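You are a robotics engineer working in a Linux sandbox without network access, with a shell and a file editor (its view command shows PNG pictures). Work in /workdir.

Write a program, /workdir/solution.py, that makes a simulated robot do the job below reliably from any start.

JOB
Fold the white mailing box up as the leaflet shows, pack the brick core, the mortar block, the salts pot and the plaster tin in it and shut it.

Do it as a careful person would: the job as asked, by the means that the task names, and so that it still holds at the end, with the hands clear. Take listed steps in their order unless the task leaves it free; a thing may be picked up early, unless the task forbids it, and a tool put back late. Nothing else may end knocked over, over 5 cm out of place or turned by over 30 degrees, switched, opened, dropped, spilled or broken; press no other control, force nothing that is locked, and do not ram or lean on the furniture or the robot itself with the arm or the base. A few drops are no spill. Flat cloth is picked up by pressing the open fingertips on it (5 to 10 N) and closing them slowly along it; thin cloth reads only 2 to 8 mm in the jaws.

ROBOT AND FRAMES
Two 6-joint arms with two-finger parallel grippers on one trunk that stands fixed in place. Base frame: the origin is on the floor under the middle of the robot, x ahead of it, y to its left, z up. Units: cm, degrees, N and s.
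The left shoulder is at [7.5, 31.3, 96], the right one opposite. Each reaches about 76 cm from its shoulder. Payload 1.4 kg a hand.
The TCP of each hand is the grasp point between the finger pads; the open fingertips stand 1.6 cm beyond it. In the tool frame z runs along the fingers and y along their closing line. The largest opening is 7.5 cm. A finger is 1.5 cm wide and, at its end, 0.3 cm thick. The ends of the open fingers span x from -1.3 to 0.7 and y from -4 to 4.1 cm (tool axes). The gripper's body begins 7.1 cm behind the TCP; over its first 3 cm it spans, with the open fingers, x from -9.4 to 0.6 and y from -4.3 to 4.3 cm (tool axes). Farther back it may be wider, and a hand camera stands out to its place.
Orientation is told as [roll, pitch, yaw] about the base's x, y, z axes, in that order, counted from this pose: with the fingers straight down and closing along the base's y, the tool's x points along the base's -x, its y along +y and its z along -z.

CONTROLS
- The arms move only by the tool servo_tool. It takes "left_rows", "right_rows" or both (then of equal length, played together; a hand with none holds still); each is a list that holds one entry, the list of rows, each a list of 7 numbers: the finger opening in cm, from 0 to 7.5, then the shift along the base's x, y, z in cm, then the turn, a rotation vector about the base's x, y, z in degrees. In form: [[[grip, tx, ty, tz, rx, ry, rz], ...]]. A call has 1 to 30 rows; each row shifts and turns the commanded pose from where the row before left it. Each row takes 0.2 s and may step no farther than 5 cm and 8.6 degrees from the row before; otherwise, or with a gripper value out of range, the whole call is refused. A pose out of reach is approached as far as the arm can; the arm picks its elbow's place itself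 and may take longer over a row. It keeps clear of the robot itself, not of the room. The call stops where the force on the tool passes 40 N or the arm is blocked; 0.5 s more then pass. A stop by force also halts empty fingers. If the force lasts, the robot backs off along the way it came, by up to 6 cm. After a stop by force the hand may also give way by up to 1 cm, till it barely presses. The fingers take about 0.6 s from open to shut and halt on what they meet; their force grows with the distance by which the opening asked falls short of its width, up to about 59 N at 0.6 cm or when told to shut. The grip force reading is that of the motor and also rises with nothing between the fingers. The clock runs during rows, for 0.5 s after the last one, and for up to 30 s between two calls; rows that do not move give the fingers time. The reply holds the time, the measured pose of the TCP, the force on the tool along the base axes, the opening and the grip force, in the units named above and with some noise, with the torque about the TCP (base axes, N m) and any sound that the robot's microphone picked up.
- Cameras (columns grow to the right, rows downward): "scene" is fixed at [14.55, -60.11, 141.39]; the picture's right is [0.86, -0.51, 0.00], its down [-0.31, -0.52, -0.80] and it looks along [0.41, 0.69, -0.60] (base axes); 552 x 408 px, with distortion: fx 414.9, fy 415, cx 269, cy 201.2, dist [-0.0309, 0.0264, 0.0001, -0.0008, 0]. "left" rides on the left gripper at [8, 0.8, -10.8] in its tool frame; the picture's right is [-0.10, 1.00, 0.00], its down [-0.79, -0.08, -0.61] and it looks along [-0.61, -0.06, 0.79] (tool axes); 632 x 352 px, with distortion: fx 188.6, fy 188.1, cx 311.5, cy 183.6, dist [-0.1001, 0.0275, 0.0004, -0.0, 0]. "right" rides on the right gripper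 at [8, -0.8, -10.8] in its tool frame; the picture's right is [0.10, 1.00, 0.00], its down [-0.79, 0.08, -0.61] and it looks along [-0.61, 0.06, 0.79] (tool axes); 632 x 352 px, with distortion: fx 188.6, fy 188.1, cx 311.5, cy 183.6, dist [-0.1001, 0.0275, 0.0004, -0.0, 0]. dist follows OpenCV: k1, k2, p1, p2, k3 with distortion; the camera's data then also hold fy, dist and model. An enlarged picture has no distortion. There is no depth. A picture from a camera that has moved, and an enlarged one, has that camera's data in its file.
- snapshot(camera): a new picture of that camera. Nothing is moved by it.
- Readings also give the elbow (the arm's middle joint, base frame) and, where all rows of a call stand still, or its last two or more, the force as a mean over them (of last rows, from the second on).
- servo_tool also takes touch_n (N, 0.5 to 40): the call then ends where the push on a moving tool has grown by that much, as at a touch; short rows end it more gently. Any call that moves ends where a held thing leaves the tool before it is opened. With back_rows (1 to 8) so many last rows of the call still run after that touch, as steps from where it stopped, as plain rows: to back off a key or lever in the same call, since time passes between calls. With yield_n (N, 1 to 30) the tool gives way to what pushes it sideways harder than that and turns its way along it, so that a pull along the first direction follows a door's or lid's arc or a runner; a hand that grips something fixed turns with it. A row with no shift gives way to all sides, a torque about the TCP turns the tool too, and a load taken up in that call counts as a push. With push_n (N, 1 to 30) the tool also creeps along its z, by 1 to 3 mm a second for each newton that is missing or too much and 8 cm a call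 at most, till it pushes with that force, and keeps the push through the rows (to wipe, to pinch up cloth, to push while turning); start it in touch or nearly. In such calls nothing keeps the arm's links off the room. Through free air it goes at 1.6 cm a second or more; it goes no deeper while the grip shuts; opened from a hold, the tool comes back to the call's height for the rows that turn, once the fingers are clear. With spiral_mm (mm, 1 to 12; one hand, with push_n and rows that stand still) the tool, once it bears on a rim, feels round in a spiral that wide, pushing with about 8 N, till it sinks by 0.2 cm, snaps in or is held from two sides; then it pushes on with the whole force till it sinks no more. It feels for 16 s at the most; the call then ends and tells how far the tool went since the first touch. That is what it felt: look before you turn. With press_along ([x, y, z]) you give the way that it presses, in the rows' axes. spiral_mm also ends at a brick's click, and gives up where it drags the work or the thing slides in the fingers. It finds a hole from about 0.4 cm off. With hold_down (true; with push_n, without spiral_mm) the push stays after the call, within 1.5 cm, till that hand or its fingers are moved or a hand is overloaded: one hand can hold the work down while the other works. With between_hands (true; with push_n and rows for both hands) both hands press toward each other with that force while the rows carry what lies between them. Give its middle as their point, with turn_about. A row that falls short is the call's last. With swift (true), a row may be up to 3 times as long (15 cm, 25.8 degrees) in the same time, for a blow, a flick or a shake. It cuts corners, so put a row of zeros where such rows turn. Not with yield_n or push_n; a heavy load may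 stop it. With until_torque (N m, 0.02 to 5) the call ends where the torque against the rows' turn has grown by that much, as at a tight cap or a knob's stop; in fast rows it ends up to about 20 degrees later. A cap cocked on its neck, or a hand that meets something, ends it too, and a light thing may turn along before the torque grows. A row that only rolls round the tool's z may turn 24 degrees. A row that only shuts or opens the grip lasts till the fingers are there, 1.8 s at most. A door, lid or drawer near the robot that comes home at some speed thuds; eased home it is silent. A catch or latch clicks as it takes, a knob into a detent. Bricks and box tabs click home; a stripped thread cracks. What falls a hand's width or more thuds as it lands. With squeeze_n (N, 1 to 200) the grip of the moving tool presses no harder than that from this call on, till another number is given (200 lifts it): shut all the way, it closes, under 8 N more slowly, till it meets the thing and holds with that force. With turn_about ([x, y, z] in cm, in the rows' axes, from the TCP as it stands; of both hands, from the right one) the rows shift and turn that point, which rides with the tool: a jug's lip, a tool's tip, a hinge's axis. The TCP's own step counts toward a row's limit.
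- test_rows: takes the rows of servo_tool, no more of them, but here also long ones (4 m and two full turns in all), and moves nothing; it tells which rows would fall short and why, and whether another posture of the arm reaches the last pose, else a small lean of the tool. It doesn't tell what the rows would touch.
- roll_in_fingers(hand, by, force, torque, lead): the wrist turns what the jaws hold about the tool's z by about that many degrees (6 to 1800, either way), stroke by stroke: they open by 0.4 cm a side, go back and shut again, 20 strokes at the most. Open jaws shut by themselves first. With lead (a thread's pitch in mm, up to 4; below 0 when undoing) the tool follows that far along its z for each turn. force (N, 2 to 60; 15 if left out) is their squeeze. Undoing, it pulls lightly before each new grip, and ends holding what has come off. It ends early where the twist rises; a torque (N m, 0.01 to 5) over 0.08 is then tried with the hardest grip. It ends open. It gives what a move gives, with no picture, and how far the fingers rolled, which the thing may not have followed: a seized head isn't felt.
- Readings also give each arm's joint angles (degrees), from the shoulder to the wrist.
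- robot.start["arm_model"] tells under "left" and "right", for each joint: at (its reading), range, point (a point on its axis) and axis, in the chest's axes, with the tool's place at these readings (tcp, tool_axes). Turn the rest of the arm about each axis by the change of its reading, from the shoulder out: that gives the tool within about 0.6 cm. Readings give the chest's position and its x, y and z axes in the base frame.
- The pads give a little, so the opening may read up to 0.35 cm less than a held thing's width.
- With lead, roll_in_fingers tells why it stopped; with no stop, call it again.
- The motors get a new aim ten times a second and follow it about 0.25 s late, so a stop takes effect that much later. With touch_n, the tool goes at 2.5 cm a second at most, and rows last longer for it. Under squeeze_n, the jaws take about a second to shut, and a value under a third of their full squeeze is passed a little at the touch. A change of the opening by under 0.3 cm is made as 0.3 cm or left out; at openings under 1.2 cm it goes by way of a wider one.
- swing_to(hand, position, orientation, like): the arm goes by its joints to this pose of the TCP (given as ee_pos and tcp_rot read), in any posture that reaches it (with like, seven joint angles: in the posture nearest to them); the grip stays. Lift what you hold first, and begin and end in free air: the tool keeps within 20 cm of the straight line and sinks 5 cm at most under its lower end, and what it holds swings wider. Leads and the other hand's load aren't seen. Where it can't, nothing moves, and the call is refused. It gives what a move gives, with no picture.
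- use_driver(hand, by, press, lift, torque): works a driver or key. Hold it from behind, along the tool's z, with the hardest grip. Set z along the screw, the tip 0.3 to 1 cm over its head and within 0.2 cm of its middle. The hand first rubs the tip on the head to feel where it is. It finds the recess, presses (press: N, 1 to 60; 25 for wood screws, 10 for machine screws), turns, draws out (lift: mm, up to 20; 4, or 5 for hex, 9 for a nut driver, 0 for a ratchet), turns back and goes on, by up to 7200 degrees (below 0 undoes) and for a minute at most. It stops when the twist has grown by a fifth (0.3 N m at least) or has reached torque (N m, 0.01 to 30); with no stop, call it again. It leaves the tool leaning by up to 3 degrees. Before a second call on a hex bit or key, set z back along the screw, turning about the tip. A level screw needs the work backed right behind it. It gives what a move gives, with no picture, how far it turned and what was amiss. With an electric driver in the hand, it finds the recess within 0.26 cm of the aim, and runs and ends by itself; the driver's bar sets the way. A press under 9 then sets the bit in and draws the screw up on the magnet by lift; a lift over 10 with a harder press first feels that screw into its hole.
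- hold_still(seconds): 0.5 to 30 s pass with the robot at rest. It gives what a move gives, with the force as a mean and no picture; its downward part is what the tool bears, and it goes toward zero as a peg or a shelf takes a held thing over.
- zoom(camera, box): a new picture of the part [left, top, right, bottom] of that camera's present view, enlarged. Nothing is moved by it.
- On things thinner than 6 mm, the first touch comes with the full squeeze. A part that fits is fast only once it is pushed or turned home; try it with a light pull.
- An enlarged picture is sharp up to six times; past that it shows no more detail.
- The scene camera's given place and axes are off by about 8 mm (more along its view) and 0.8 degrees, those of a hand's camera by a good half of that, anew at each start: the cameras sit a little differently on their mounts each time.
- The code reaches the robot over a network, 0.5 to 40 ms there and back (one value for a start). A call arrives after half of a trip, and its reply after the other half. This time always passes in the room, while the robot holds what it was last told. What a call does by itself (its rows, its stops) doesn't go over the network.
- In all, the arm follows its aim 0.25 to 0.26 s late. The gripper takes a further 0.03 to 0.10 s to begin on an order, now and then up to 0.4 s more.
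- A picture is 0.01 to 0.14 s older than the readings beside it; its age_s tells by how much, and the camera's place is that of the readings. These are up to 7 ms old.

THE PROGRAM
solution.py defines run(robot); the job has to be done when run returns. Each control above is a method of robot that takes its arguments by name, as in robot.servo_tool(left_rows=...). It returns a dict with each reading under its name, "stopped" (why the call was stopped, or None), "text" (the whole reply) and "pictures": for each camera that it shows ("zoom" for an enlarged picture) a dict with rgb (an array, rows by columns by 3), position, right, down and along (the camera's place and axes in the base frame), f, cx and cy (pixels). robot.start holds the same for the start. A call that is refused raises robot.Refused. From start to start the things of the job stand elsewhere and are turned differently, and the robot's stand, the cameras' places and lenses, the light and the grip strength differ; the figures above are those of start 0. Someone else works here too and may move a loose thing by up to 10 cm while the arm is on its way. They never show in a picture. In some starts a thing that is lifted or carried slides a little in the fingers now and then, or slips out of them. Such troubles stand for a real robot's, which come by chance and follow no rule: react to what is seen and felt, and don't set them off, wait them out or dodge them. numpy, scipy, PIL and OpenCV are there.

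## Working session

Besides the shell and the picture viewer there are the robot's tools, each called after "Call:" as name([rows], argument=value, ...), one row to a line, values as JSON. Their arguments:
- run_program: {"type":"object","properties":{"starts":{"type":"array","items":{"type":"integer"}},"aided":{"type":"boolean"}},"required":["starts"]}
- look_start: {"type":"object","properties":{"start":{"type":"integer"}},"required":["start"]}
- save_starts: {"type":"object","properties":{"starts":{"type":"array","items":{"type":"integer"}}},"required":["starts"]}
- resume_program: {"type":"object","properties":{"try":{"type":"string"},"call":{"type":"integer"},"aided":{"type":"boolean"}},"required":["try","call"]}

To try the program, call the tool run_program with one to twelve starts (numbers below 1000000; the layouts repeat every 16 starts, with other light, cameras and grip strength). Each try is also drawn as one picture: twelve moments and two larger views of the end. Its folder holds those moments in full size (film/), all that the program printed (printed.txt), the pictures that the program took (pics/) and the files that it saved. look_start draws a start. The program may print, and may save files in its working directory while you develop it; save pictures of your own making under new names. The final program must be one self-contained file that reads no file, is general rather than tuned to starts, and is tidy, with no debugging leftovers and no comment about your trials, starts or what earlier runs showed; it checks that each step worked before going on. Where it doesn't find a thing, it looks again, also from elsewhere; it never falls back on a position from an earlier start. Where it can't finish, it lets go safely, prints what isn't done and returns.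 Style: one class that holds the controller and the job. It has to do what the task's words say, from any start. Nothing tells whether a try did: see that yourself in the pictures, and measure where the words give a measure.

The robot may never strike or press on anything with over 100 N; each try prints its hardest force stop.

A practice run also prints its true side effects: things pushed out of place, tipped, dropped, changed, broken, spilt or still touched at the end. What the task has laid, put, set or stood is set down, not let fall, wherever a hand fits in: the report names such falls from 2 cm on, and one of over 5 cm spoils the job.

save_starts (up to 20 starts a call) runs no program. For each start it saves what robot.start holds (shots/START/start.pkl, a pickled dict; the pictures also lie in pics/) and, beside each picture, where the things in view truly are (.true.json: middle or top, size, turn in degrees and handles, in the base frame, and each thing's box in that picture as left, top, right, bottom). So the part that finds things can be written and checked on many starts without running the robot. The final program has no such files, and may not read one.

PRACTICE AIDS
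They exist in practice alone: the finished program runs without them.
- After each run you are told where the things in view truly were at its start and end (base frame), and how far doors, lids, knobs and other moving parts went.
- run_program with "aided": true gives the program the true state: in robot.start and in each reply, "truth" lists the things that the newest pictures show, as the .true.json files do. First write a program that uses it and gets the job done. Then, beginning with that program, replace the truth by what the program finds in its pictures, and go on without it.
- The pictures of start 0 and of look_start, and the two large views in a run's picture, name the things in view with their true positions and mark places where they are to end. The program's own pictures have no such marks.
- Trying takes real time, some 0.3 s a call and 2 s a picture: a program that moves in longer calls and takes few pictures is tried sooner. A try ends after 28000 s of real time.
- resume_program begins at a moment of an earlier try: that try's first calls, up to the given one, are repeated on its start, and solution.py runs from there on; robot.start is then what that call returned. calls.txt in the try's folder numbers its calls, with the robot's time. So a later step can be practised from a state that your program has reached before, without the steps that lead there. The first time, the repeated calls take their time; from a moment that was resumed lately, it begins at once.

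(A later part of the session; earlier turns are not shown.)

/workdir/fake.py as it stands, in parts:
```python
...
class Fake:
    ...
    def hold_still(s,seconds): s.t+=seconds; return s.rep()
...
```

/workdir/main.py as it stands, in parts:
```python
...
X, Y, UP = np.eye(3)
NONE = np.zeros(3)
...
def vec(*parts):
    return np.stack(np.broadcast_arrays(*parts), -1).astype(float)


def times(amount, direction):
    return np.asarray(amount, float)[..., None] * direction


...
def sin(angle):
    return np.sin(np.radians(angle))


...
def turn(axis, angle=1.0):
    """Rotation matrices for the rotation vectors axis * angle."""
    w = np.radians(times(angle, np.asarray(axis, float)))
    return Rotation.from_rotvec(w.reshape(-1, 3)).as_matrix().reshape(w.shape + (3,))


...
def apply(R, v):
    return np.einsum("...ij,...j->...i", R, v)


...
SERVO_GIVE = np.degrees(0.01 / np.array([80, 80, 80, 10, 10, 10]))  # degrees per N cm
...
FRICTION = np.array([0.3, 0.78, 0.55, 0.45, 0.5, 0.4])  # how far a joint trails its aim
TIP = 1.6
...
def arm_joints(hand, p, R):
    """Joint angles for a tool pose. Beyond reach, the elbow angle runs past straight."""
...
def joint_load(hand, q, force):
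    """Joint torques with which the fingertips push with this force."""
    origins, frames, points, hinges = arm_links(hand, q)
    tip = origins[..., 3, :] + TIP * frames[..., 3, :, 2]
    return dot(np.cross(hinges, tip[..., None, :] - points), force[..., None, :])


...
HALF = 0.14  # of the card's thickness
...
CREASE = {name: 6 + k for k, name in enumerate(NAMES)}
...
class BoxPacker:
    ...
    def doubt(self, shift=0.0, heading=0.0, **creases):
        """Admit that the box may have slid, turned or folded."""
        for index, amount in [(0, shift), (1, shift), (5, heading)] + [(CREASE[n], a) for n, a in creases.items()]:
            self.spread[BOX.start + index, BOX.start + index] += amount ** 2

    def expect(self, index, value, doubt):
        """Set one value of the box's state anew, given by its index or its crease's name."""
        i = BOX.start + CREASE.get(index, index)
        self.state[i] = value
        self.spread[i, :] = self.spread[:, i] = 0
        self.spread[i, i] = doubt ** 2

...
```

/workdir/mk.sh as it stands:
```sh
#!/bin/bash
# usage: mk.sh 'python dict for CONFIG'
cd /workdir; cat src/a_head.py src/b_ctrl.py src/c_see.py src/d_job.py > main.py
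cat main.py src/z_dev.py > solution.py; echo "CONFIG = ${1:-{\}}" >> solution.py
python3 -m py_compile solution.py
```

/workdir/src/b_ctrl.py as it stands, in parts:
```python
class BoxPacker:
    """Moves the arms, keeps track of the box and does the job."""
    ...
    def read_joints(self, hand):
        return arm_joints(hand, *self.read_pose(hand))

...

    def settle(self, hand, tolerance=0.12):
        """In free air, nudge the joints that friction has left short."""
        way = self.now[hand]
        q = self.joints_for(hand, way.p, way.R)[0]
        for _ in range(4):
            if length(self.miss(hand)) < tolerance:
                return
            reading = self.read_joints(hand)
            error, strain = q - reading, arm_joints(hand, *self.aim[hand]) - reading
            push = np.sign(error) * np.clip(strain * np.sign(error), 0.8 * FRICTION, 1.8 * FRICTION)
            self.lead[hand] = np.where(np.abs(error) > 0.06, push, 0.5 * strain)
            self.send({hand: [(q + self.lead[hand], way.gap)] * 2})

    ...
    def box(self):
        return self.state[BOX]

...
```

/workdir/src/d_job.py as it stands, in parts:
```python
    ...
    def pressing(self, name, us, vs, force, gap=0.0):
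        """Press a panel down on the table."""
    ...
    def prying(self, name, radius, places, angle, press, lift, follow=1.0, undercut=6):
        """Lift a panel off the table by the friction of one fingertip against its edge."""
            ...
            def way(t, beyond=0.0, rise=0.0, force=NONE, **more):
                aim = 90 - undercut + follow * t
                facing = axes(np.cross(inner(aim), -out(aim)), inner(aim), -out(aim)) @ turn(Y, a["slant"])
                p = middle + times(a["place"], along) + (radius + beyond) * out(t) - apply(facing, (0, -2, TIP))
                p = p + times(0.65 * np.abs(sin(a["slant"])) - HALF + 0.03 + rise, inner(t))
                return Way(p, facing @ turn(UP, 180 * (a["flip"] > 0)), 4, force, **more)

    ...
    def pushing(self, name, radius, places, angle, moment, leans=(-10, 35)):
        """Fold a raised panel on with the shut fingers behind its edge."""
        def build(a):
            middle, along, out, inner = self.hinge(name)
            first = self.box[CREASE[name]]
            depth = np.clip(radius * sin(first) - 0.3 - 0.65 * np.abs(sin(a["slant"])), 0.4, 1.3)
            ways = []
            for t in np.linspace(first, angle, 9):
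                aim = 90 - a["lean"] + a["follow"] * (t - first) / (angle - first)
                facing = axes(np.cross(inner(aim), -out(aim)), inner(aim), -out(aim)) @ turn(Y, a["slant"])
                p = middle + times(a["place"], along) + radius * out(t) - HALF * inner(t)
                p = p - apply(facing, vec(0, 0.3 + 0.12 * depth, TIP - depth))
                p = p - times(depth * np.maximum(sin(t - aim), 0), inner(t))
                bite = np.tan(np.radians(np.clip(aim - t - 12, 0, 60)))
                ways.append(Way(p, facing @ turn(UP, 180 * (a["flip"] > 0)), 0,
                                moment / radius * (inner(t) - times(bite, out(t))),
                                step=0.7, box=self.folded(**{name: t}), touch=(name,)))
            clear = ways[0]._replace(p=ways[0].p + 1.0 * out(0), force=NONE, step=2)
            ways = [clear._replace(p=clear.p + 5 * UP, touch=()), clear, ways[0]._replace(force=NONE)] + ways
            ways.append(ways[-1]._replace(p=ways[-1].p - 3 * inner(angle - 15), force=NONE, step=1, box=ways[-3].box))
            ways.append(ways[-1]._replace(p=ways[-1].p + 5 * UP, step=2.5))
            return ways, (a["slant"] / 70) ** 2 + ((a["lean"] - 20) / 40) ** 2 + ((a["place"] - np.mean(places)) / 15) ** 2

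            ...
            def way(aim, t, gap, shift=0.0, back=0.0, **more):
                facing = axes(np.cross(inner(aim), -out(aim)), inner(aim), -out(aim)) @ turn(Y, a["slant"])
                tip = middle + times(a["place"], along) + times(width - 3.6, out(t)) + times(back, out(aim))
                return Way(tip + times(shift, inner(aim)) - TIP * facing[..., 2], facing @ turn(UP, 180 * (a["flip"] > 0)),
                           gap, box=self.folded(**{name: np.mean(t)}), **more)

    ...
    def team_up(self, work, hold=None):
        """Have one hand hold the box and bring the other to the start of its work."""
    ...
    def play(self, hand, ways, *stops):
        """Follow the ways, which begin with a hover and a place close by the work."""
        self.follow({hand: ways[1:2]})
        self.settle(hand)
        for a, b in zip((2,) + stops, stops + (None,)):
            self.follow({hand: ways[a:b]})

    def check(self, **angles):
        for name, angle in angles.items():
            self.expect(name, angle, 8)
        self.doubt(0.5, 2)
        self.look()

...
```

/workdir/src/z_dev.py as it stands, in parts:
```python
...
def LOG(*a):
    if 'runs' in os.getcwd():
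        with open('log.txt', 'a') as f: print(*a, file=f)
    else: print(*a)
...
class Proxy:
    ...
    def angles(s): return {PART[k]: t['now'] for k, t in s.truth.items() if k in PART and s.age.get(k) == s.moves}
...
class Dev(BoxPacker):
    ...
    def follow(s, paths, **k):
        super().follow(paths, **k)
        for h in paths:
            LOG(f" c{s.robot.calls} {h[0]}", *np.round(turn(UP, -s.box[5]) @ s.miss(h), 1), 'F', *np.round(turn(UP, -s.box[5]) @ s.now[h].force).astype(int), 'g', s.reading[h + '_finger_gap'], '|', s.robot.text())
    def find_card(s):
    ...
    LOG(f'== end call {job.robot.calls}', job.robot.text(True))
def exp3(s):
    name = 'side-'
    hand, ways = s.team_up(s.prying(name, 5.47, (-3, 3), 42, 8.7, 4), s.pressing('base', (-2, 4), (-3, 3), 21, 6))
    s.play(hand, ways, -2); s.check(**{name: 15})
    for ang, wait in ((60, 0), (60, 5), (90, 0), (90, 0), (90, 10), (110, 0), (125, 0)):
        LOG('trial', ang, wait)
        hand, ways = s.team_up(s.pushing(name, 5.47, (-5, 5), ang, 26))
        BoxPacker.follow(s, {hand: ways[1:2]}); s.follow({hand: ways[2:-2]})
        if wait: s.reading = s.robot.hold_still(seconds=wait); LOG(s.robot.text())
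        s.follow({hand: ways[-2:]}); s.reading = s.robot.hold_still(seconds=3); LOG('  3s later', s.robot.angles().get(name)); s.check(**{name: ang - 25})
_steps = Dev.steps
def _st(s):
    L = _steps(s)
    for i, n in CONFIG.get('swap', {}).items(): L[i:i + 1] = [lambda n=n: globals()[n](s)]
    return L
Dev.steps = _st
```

```bash
cd /workdir && python3 - <<'E'
s=open('src/d_job.py').read()
s=s.replace('''            depth = np.clip(radius * sin(first) - 0.3 - 0.65 * np.abs(sin(a["slant"])), 0.4, 1.3)
            ways = []
            for t in np.linspace(first, angle, 9):
''','''            ways = []
            for t in np.linspace(first, angle, 11):
                depth = np.clip(radius * sin(min(t, 60)) - 0.3 - 0.65 * np.abs(sin(a["slant"])), 0.4, 2.2)
''')
s=s.replace('''                p = middle + times(a["place"], along) + radius * out(t) - HALF * inner(t)
                p = p - apply(facing, vec(0, 0.3 + 0.12 * depth, TIP - depth))
                p = p - times(depth * np.maximum(sin(t - aim), 0), inner(t))
''','''                lying = np.minimum(aim, t)
                past = np.maximum(t - aim, 0)
                tip = middle + times(a["place"], along) + radius * out(t) - times(depth, out(np.maximum(aim, t)))
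                tip = tip - times(HALF + 0.65 * np.abs(sin(a["slant"])) * sin(past), inner(t))
                p = tip - apply(facing, vec(0, 0.3 + 0.12 * depth * (past < 5), TIP))
''').replace("                lying = np.minimum(aim, t)\n","")
s=s.replace("moment / radius * (inner(t) - times(bite, out(t)))","moment * np.interp(t, (30, 60), (1, 0.5)) / radius * (inner(t) - times(bite, out(t)))")
s=s.replace("ways.append(ways[-1]._replace(p=ways[-1].p - 3 * inner(angle - 15), force=NONE, step=1, box=ways[-3].box))\n            ways.append(ways[-1]._replace(p=ways[-1].p + 5 * UP, step=2.5))",
"sprung = max(angle - 55, first)\n            back = min(ways[3:], key=lambda way: abs(way.box[CREASE[name]] - sprung))\n            ways.append(back._replace(p=back.p - 0.7 * inner(sprung) + 0.7 * UP, force=NONE, step=1))\n            ways.append(ways[-1]._replace(p=ways[-1].p + 5 * UP, step=2.5))")
open('src/d_job.py','w').write(s)
s=open('src/b_ctrl.py').read()
s=s.replace('''    def settle(''','''    def felt(self, hand):
        """The force with which the fingertips push, from how far the joints trail their aims."""
        q = self.read_joints(hand)
        trail = (arm_joints(hand, *self.aim[hand]) - self.lead[hand] - q) / FRICTION
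        per_newton = joint_load(hand, q, np.eye(3)) * SERVO_GIVE / FRICTION
        return np.linalg.lstsq(per_newton.T, trail, rcond=None)[0]

    def settle(''')
open('src/b_ctrl.py','w').write(s)
s=open('src/z_dev.py').read()
s=s.replace("*np.round(turn(UP, -s.box[5]) @ s.now[h].force).astype(int), 'g', s.reading[h + '_finger_gap'],","*np.round(turn(UP, -s.box[5]) @ s.felt(h), 1), *(['g', s.reading[h + '_finger_gap']] if s.now[h].gap else []),")
a=s.index('def exp3'); b=s.index('_steps = Dev.steps')
s=s[:a]+'''def exp3(s):
    name = 'side-'
    hand, ways = s.team_up(s.prying(name, 5.47, (-3, 3), 42, 8.7, 4), s.pressing('base', (2, 4), (-3, 3), 21, 6))
    s.play(hand, ways, -2); s.check(**{name: 15})
    for ang, wait in ((100, 0), (100, 12), (125, 0), (125, 0), (125, 6), (145, 0)):
        LOG('trial', ang, wait)
        hand, ways = s.team_up(s.pushing(name, 5.47, (-5, 5), ang, 20))
        BoxPacker.follow(s, {hand: ways[1:2]})
        if (ang, wait) == (100, 0):
            for k in range(2, 12, 2): s.follow({hand: ways[k:k + 2]})
            s.follow({hand: ways[12:-2]})
        else: s.follow({hand: ways[2:-2]})
        for k in range(wait // 3): s.reading = s.robot.hold_still(seconds=2.5); LOG('   wait', s.robot.angles().get(name), s.felt(hand))
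        s.follow({hand: ways[-2:]}); s.expect(name, s.robot.angles()[name], 3); s.doubt(.3, 1)
'''+s[b:]
open('src/z_dev.py','w').write(s)
E
./mk.sh "{'resume':'017_start12/state1','swap':{1:'exp3'},'until':2}"; python3 fake.py 12 | grep 'plan\|trial\|rror'
```

```text
  plan right 1.8 {right:{place:1.8 slant:27.8 flip:-0.4} left:{u:3.3 v:3.0 heading:-124.0 lean:-27.4 tip:0.0}}
trial 100 0
  plan right 0.1 {right:{place:1.5 slant:0.7 flip:-0.9 lean:20.5 follow:5.0}}
KeyError: 'side-'
```

Call:
resume_program(try="017_start12", call=31, aided=true)

```text
start 12: the program ran to its end; ended at 156 s after 68 calls; force stops 0; side effects: lab box is still touched; picture: runs/022_start12/film.png
truly, at the start (base frame, cm): white mailing box middle [44.7, -0.7, 74.1], turned 23.0 degrees; brick core middle [41.2, 47.7, 75.4], turned -167.0 degrees; white mailing box inside top [44.7, -0.5, 74.3], turned 23.0 degrees; mortar block middle [61.8, 45.7, 75.4], turned 29.0 degrees; salts pot middle [58.8, -26.2, 75.5], turned 160.0 degrees; plaster tin middle [33.2, -27.1, 75.3], turned -158.0 degrees; white mailing box left side middle [32.8, -5.7, 74.1], turned to 0.0 degrees (shut 90.0, open 0.0); white mailing box left front ear middle [36.8, -15.1, 74.1], turned to -0.0 degrees (shut 90.0, open 0.0); white mailing box left back ear middle [28.9, 3.8, 74.1], turned to 0.0 degrees (shut 90.0, open 0.0); white mailing box front wall middle [48.8, -10.3, 74.1], turned to -0.0 degrees (shut 90.0, open 0.0); white mailing box wall top middle [50.0, -13.1, 74.1], turned to -0.0 degrees (shut 90.0, open 0.0); white mailing box left lid wing middle [25.9, 13.8, 74.1], turned to 0.0 degrees (shut 90.0, open 0.0); white mailing box lid middle [36.9, 18.1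, 74.1], turned to 0.0 degrees (shut 90.0, open 0.0); white mailing box inner wall middle [51.1, -15.9, 74.1], turned to -0.0 degrees (shut 90.0, open 0.0); white mailing box lid flap middle [33.2, 26.8, 74.1], turned to 0.0 degrees (shut 90.0, open 0.0); white mailing box back wall middle [40.7, 9.0, 74.1], turned to -0.0 degrees (shut 90.0, open 0.0)
truly, at the end (base frame, cm): white mailing box middle [45.4, -0.4, 74.1], turned 24.0 degrees; brick core middle [41.2, 47.7, 75.4], turned -167.0 degrees; white mailing box inside top [45.4, -0.2, 74.3], turned 24.0 degrees; mortar block middle [61.8, 45.7, 75.4], turned 29.0 degrees; salts pot middle [58.8, -26.2, 75.5], turned 160.0 degrees; plaster tin middle [33.2, -27.1, 75.3], turned -158.0 degrees; white mailing box back wall middle [41.2, 9.2, 74.2], turned to 0.0 degrees (shut 90.0, open 0.0); white mailing box right side middle [57.3, 4.9, 74.2], turned to 0.0 degrees (shut 90.0, open 0.0); white mailing box left side middle [33.7, -5.5, 74.8], turned to 14.3 degrees (shut 90.0, open 0.0); white mailing box right back ear middle [53.1, 14.2, 74.2], turned to 0.0 degrees (shut 90.0, open 0.0); white mailing box left front ear middle [37.8, -14.9, 74.8], turned to -0.0 degrees (shut 90.0, open 0.0); white mailing box left back ear middle [29.6, 3.9, 74.8], turned to 0.0 degrees (shut 90.0, open 0.0); white mailing box front wall middle [49.6, -9.9, 74.2], turned to 0.0 degrees (shut 90.0, open 0.0); white mailing box right front ear middle [61.4, -4.5, 74.2], turned to 0.0 degrees (shut 90.0, open 0.0); white mailing box lid middle [37.2, 18.2, 74.2], turned to -0.0 degrees (shut 90.0, open 0.0); white mailing box wall top middle [50.9, -12.7, 74.2], turned to -0.0 degrees (shut 90.0, open 0.0)
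truly, parts that move: white mailing box left side turns from 90 (shut) to 0 (open) degrees: 0 at the start, 0 to 38.2 on the way, 14.3 at the end; white mailing box left front ear turns from 90 (shut) to 0 (open) degrees: -0 at the start, -0 to -0 on the way, -0 at the end; white mailing box left back ear turns from 90 (shut) to 0 (open) degrees: 0 at the start, 0 to 0 on the way, 0 at the end; white mailing box front wall turns from 90 (shut) to 0 (open) degrees: -0 at the start, -0 to -0 on the way, 0 at the end; white mailing box wall top turns from 90 (shut) to 0 (open) degrees: -0 at the start, -0 to -0 on the way, -0 at the end; white mailing box left lid wing turns from 90 (shut) to 0 (open) degrees: 0 at the start, 0 to 0 on the way, 0 at the end; white mailing box lid turns from 90 (shut) to 0 (open) degrees: 0 at the start, 0 to 0 on the way, -0 at the end; white mailing box inner wall turns from 90 (shut) to 0 (open) degrees: -0 at the start, -0 to -0 on the way, -0 at the end
```

```bash
cd /workdir && cat runs/022*/log.txt | grep -v 'plan\|look' | cut -c1-170 | head -150
```

```text
== 1 <lambda> call 31
 c34 l 0.1 -0.1 0.3 F 0.3 0.4 -21.6 g 5.86 | at=44.7,-0.7,23/0
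 c39 r -0.2 0.0 -0.1 F 0.0 -0.2 0.2 g 3.89 | 
 c42 r -0.2 -0.4 -0.3 F 8.8 0.6 -1.7 g 4.0 | s-=38 at=44.8,-0.6,23/0
 c43 r -0.1 -0.2 -0.4 F 0.4 0.2 0.9 g 3.89 | s-=14
trial 100 0
 c52 r -0.2 -0.1 0.1 F 5.6 0.7 -0.6 | at=44.9,-0.6,23/0
 c53 r -0.9 -0.1 -0.3 F 5.1 0.1 0.4 | 
 c54 r -1.5 -0.0 -0.5 F 3.7 -0.3 1.5 | s-=23
 c55 r -2.5 -0.1 -0.9 F 4.3 -0.4 0.6 | s-=29
 c56 r -3.9 -0.1 -1.3 F 5.6 -0.9 1.1 | 
 c57 r -4.9 -0.1 -1.5 F 6.8 -0.9 0.1 | 
 c58 r 0.1 0.1 0.0 F -0.2 -0.1 0.1 | s-=16
trial 100 12
 c64 r -5.1 -0.2 -1.9 F 6.7 -0.7 0.9 | s-=27
   wait 26.7 [6.45 2.1  0.61]
   wait 26.7 [6.42 2.19 0.3 ]
   wait 26.8 [6.36 2.17 0.33]
   wait 26.9 [6.35 2.19 0.27]
 c69 r 0.2 -0.0 0.2 F 0.5 0.5 -1.5 | s-=16 at=45.0,-0.5,23/0
trial 125 0
 c75 r -6.6 -0.1 -2.5 F 8.1 -0.9 -1.1 | s-=12 at=45.1,-0.5,23/0
 c76 r -0.0 0.0 0.1 F 0.6 0.2 -1.2 | s-=14
trial 125 0
 c82 r -6.7 -0.2 -2.7 F 7.7 -1.0 0.5 | s-=8 at=45.2,-0.5,23/0
 c83 r -0.0 0.1 0.1 F 0.7 0.1 -1.3 | s-=14
trial 125 6
 c89 r -6.6 -0.1 -2.4 F 8.2 -0.8 -2.4 | at=45.3,-0.4,23/0
   wait 11.9 [ 7.74  2.4  -1.9 ]
   wait 12.0 [ 7.72  2.55 -2.13]
 c92 r 0.1 -0.0 0.1 F 0.9 0.5 -1.9 | at=45.3,-0.4,24/0
trial 145 0
 c98 r -7.4 -0.1 -2.1 F 8.8 -0.1 -5.1 | s-=8 at=45.4,-0.4,24/0
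 c99 r -0.3 0.3 -0.0 F -0.5 -0.8 1.3 | s-=14
== end call 99 s-=14 at=45.4,-0.4,24/0
```

```bash
cd /workdir; ls; wc -l src/*; cat mk.sh
```

```text
__pycache__
exp.py
fake.py
fc2.py
fc3.py
fitcam.py
fitcol.py
fitkin.py
fo.py
fr.py
kin.py
lay.py
main.py
mk.sh
mont.py
ov.py
pics
runs
shots
solution.py
src
start0
t_fit.py
vis.py
wr.py
  314 src/a_head.py
  307 src/b_ctrl.py
  134 src/c_see.py
  308 src/d_job.py
  109 src/z_dev.py
 1172 total
#!/bin/bash
# usage: mk.sh 'python dict for CONFIG'
cd /workdir; cat src/a_head.py src/b_ctrl.py src/c_see.py src/d_job.py > main.py
cat main.py src/z_dev.py > solution.py; echo "CONFIG = ${1:-{\}}" >> solution.py
python3 -m py_compile solution.py
```

```bash
cd /workdir; cat src/a_head.py
```

```text
"""Folds the white mailing box, packs the four samples in it and shuts it.

One model holds the flat-pack box (a tree of hinged panels) and the errors of
both arms and all cameras. It is fitted to the card's outline in the pictures
after every step. Each step is a family of hand paths, from which a search
picks the one that keeps farthest from all limits and obstacles.

Units are cm, degrees and N. On the flat card, u runs across the side walls
and v towards the lid.
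"""
from collections import namedtuple

import cv2
import numpy as np
from scipy.ndimage import map_coordinates
from scipy.spatial.transform import Rotation

HANDS = ("left", "right")
OTHER = {"left": "right", "right": "left"}
X, Y, UP = np.eye(3)
NONE = np.zeros(3)
TABLE = 74.0


# ---------------------------------------------------------------- geometry

def vec(*parts):
    return np.stack(np.broadcast_arrays(*parts), -1).astype(float)


def times(amount, direction):
    return np.asarray(amount, float)[..., None] * direction


def dot(a, b):
    return np.einsum("...i,...i->...", a, b)


def length(v):
    return np.sqrt(dot(v, v))


def unit(v):
    return v / (length(v)[..., None] + 1e-12)


def sin(angle):
    return np.sin(np.radians(angle))


def cos(angle):
    return np.cos(np.radians(angle))


def atan(y, x):
    return np.degrees(np.arctan2(y, x))


def turn(axis, angle=1.0):
    """Rotation matrices for the rotation vectors axis * angle."""
    w = np.radians(times(angle, np.asarray(axis, float)))
    return Rotation.from_rotvec(w.reshape(-1, 3)).as_matrix().reshape(w.shape + (3,))


def rotvec(R):
    w = Rotation.from_matrix(R.reshape(-1, 3, 3)).as_rotvec()
    return np.degrees(w).reshape(R.shape[:-1])


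def apply(R, v):
    return np.einsum("...ij,...j->...i", R, v)


def inverse(R):
    return np.swapaxes(R, -1, -2)


def axes(x, y, z):
    return np.stack(np.broadcast_arrays(x, y, z), -1)


# ---------------------------------------------------------------- the arms

DOWN = np.diag([-1.0, 1.0, -1.0])
MOUNT = {"left": np.array([6.0, 30.0, 96.0]), "right": np.array([6.0, -30.0, 96.0])}
SHOULDER, UPPER, FORE, CRANK, WRIST, HAND, OFFSET = 2.0, 26.4, 25.23, 13.77, 7.37, 16.65, 4.4
LOWEST = np.array([-148.0, -88.0, 18.0, -88.0, -88.0, -118.0])
HIGHEST = np.array([148.0, 118.0, 175.0, 88.0, 88.0, 118.0])
SERVO_GIVE = np.degrees(0.01 / np.array([80, 80, 80, 10, 10, 10]))  # degrees per N cm
LINK_GIVE = np.array([0, 0.001, 0.002, 0.006, 0.008, 0])
FRICTION = np.array([0.3, 0.78, 0.55, 0.45, 0.5, 0.4])  # how far a joint trails its aim
TIP = 1.6
OPEN = 7.5


def arm_links(hand, q):
    """Origins and axes of upper arm, forearm, wrist and tool, and the joints' points and axes."""
    swing, lift, elbow, pitch, yaw, roll = np.moveaxis(q, -1, 0)
    out = vec(cos(swing), sin(swing), 0)
    side = np.cross(UP, out)
    upper, fore, wrist, across = (
        times(sin(a), out) + times(cos(a), UP)
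        for a in (lift, lift + elbow - CRANK, lift + elbow + pitch, lift + elbow + pitch - 90))
    at_shoulder = MOUNT[hand] + SHOULDER * out
    at_elbow = at_shoulder + UPPER * upper
    at_wrist = at_elbow + FORE * fore
    at_hand = at_wrist + WRIST * wrist
    z = times(cos(yaw), wrist) + times(sin(yaw), side)
    x = times(-cos(roll), across) + times(sin(roll), np.cross(across, z))
    origins = np.stack([at_shoulder, at_elbow, at_wrist, at_hand + HAND * z + OFFSET * x], -2)
    frames = [axes(a, side, np.cross(a, side)) for a in (upper, fore, wrist)]
    frames = np.stack(frames + [axes(x, np.cross(z, x), z)], -3)
    points = np.stack([MOUNT[hand] + 0 * out, at_shoulder, at_elbow, at_wrist, at_hand, at_hand], -2)
    return origins, frames, points, np.stack([UP + 0 * out, side, side, side, across, z], -2)


def tool_pose(hand, q):
    origins, frames = arm_links(hand, q)[:2]
    return origins[..., 3, :], frames[..., 3, :, :]


def arm_joints(hand, p, R):
    """Joint angles for a tool pose. Beyond reach, the elbow angle runs past straight."""
    x, z = R[..., 0], R[..., 2]
    at_hand = p - HAND * z - OFFSET * x - MOUNT[hand]
    swing = atan(at_hand[..., 1], at_hand[..., 0])
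    out = vec(cos(swing), sin(swing), 0)
    lean = atan(dot(z, out), -z[..., 2])
    yaw = np.degrees(np.arcsin(np.clip(dot(z, np.cross(UP, out)), -1, 1)))
    across = times(cos(lean), out) + times(sin(lean), UP)
    roll = atan(dot(x, np.cross(across, z)), -dot(x, across))
    ahead = dot(at_hand, out) - SHOULDER - WRIST * sin(lean)
    above = at_hand[..., 2] + WRIST * cos(lean)
    span = np.hypot(ahead, above)
    bend = np.degrees(np.arccos(np.clip((span ** 2 - UPPER ** 2 - FORE ** 2) / (2 * UPPER * FORE), -1, 1)))
    lift = atan(ahead, above) - atan(FORE * sin(bend), UPPER + FORE * cos(bend))
    elbow = bend + CRANK - 3 * np.maximum(span - UPPER - FORE, 0)
    return vec(swing, lift, elbow, 180 - lean - lift - elbow, yaw, roll)


def joint_load(hand, q, force):
    """Joint torques with which the fingertips push with this force."""
    origins, frames, points, hinges = arm_links(hand, q)
    tip = origins[..., 3, :] + TIP * frames[..., 3, :, 2]
    return dot(np.cross(hinges, tip[..., None, :] - points), force[..., None, :])


def own_weight(hand, q):
    """Torques that the arm's weight puts on its joints 2 to 5, in about N m."""
    origins, _, points, hinges = arm_links(hand, q)
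    ends = np.concatenate([points[..., 1:5, :], origins[..., 3:, :]], -2)
    centres = (ends[..., :-1, :] + ends[..., 1:, :]) / 2
    masses = np.triu(np.tile([0.14, 0.1, 0.08, 0.07], (4, 1)))
    levers = masses @ centres - masses.sum(1)[:, None] * points[..., 1:5, :]
    return dot(np.cross(levers, -UP), hinges[..., 1:5, :])


def arm_balls():
    """Balls that fill the arm: link, x, y, z, radius and the way that they move as the jaws open."""
    rods = [(0, (6, 0, 0), (26, 0, 0), 4.6, 4), (1, (1, 0, 6), (26, 0, -1), 3.7, 7),
            (2, (1.7, 0, -2.3), (7.2, 0, 6.6), 3.5, 3), (2, (0, -1.8, 0.4), (0, 1.8, 0.4), 3.4, 2),
            (3, (-4.4, 0, -17), (-4.4, 0, -11), 3.0, 3), (3, (4, 0, -11.5), (9.3, 0, -11.9), 1.9, 3)]
    rods += [(3, (x, -4.8, -8.2), (x, 4.8, -8.2), 1.5, 5) for x in (-8.2, -4.4, -0.6)]
    balls = [(link, *at, r, 0) for link, a, b, r, n in rods for at in np.linspace(a, b, n)]
    slices = [(-5.8, -8.4, 1.2, 4), (-4, -5.4, 0.9, 4), (-2.6, -4.0, 0.62, 4), (-1.4, -3.0, 0.42, 4),
              (-0.3, -2.1, 0.28, 3), (0.6, -1.35, 0.2, 3), (1.45, -0.5, 0.15, 2)]
    balls += [(3, x, jaw * r, z, r, jaw) for z, heel, r, n in slices
              for x in np.linspace(0.65 - r, heel, n) for jaw in (1, -1)]
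    return np.array(balls)


BALLS = arm_balls()
LINK, RADIUS = BALLS[:, 0].astype(int), BALLS[:, 4]
FROM_TIP = np.where(LINK == 3, np.minimum(TIP - BALLS[:, 3], 14), 14)
CAMERA_BALLS = (LINK == 3) & (BALLS[:, 1] > 3)
BULK = (RADIUS > 0.8) | (FROM_TIP < 0.5)

# A pose of one hand, the force that it is to push with, its speed in cm a
# row, and the state of the box with the panels that the fingers may touch.
Way = namedtuple("Way", "p R gap force step box touch", defaults=(0.0, NONE, 3.0, None, ()))


# ---------------------------------------------------------------- the box

HALF = 0.14  # of the card's thickness
Panel = namedtuple("Panel", "parent hinge outward outline")


def box_panels():
    def whole(half):
        return half + [(-u, v) for u, v in half[::-1]]

    panels = {
        "tilt+": Panel(None, (10.15, 0), (-1, 0), []),
        "tilt-": Panel("tilt+", (-10.15, 0), (1, 0), []),
        "base": Panel("tilt-", (0, 0), (0, 1), whole([(10.15, -7.67), (10.15, 7.67)])),
        "front": Panel("base", (0, -7.67), (0, -1), whole([(10.25, -13.15), (10.25, -7.67)])),
        "top": Panel("front", (0, -13.15), (0, -1), whole([(9.83, -13.78), (9.85, -13.15)])),
        "inner": Panel("top", (0, -13.78), (0, -1), whole(
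            [(3.85, -19.1), (4.1, -19.4), (7.1, -19.4), (7.35, -19.1), (9.55, -19.1), (9.83, -13.78)])),
        "back": Panel("base", (0, 7.67), (0, 1), whole([(10.15, 7.67), (10.15, 13.17)])),
        "lid": Panel("back", (0, 13.17), (0, 1), whole([(9.77, 13.17), (9.77, 27.46)])),
        "flap": Panel("lid", (0, 27.46), (0, 1), whole([(9.2, 27.46), (8.05, 32.25)])),
    }
    for tag, s in (("+", 1), ("-", -1)):
        wall = [(10.15, -7.4), (15.62, -7.4), (15.62, 7.3), (10.15, 7.3)]
        ear = [(10.5, 7.3), (15.41, 7.3), (15.41, 11.3), (14.42, 13.3), (10.5, 13.3)]
        wing = [(9.77, 13.8), (10.6, 14), (11.5, 14.55), (12.5, 15.65), (13.5, 17.15),
                (14.35, 18.95), (14.35, 25.05), (9.77, 26.85)]
        panels["side" + tag] = Panel("base", (10.15 * s, 0), (s, 0), [(u * s, v) for u, v in wall])
        panels["wing" + tag] = Panel("lid", (9.77 * s, 22), (s, 0), [(u * s, v) for u, v in wing])
        for end, t in (("front", -1), ("back", 1)):
            panels[end + " ear" + tag] = Panel("side" + tag, (12.95 * s, 7.3 * t), (0, t),
                                               [(u * s, v * t) for u, v in ear])
    return panels


PANELS = box_panels()
NAMES = list(PANELS)
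CARD = [k for k, name in enumerate(NAMES) if PANELS[name].outline]
# The state of the box: x, y, z, two small tilts, its heading and then each crease's angle.
CREASE = {name: 6 + k for k, name in enumerate(NAMES)}


def box_frames(box):
    """Axes and origin of each panel: they map a point of the flat card into the room."""
    placed = {None: (turn(UP, box[5]) @ turn([box[3], box[4], 0]), box[:3])}
    for name, panel in PANELS.items():
        R, origin = placed[panel.parent]
        hinge = np.array([*panel.hinge, 0])
        fold = turn(np.cross([*panel.outward, 0], UP), box[CREASE[name]])
        placed[name] = R @ fold, origin + R @ (hinge - fold @ hinge)
    return np.array([placed[n][0] for n in NAMES]), np.array([placed[n][1] for n in NAMES])


def card_tables():
    """Points along all panel edges, a map of the flat card, and which crease moves which panel."""
    points, outward, owner = [], [], []
    chart = np.full((600, 400), -1, np.int16)
    for k in CARD:
        corners = np.array(PANELS[NAMES[k]].outline)
        cv2.fillPoly(chart, [np.int32(np.round((corners + (20, 24)) * 10))], k)
        for a, b in zip(corners, np.roll(corners, -1, 0)):
            normal = unit(np.cross([*(b - a), 0], UP))
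            normal *= np.sign(normal[:2] @ (a + b - 2 * corners.mean(0)))
            count = int(length(b - a) / 0.45)
            for i in range(count):
                points.append([*(a + (b - a) * (i + 0.5) / count), 0])
                outward.append(normal)
                owner.append(k)
    moves = np.eye(len(NAMES), dtype=bool)
    for k, name in enumerate(NAMES):
        if PANELS[name].parent:
            moves[k] |= moves[NAMES.index(PANELS[name].parent)]
    return np.array(points), np.array(outward), np.array(owner), chart, moves


EDGE_POINTS, EDGE_OUTWARD, EDGE_OWNER, CHART, MOVES = card_tables()
BOUNDS = {k: (np.array([*np.min(PANELS[NAMES[k]].outline, 0), -HALF]),
              np.array([*np.max(PANELS[NAMES[k]].outline, 0), HALF])) for k in CARD}

# The estimated state. Of an arm: joint offsets, its mount, the sag of its links, its camera's mount.
ARM = {"left": slice(0, 22), "right": slice(22, 44)}
SCENE, BOX = slice(44, 50), slice(50, 56 + len(NAMES))
ARM_MEAN = [0] * 10 + [-0.6, 0] + [0.06, 0.2, 0.6, 0.9] + [0] * 6
ARM_SPREAD = [2.5] * 6 + [0.5] * 6 + [0.15, 0.25, 0.6, 0.6] + [0.35] * 3 + [0.5] * 3


# ---------------------------------------------------------------- cameras

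def project(picture, position, R, points):
    """Pixels of points for a camera at this pose. Points far off its axis get a pixel outside."""
    local = (points - position) @ R
    ahead = local[..., 2] > 0.42 * length(local)
    depth = np.where(ahead, local[..., 2], 1e3)
    x, y = local[..., 0] / depth, local[..., 1] / depth
    k1, k2, p1, p2, k3 = picture.get("dist", np.zeros(5))
    r2 = x * x + y * y
    scale = 1 + r2 * (k1 + r2 * (k2 + r2 * k3))
    column = picture["cx"] + picture["f"] * (x * scale + 2 * p1 * x * y + p2 * (r2 + 2 * x * x))
    row = picture["cy"] + picture.get("fy", picture["f"]) * (y * scale + p1 * (r2 + 2 * y * y) + 2 * p2 * x * y)
    return np.where(ahead[..., None], vec(column, row), -1e4)


def sample(image, pixels):
    return map_coordinates(image, [pixels[..., 1], pixels[..., 0]], order=1, cval=np.nan)


def stated_pose(picture):
    R = axes(picture["right"], picture["down"], picture["along"])
    return np.asarray(picture["position"], float), Rotation.from_matrix(R).as_matrix()


def cast(frames, eye, rays):
    """The panel that each ray meets first (-1 for none) and how far away."""
    met, nearest = np.full(rays.shape[:-1], -1), np.full(rays.shape[:-1], np.inf)
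    for k in CARD:
        start, along = (eye - frames[1][k]) @ frames[0][k], rays @ frames[0][k]
        far = -start[2] / (along[..., 2] + 1e-12)
        at = np.clip(np.round((start[:2] + times(far, along[..., :2]) + (20, 24)) * 10), 0, (399, 599)).astype(int)
        hit = (CHART[at[..., 1], at[..., 0]] == k) & (far > 0) & (far < nearest)
        met[hit], nearest[hit] = k, far[hit]
    return met, nearest


def unease(slack):
    """Below 1 while there is room to spare, and rising steeply when there is none."""
    short = np.minimum(slack, 0)
    return np.exp(-np.maximum(slack, 0)) - short + short ** 2 / 2


class Setback(Exception):
    """A step went wrong in a way that a new look and a new try may mend."""
```

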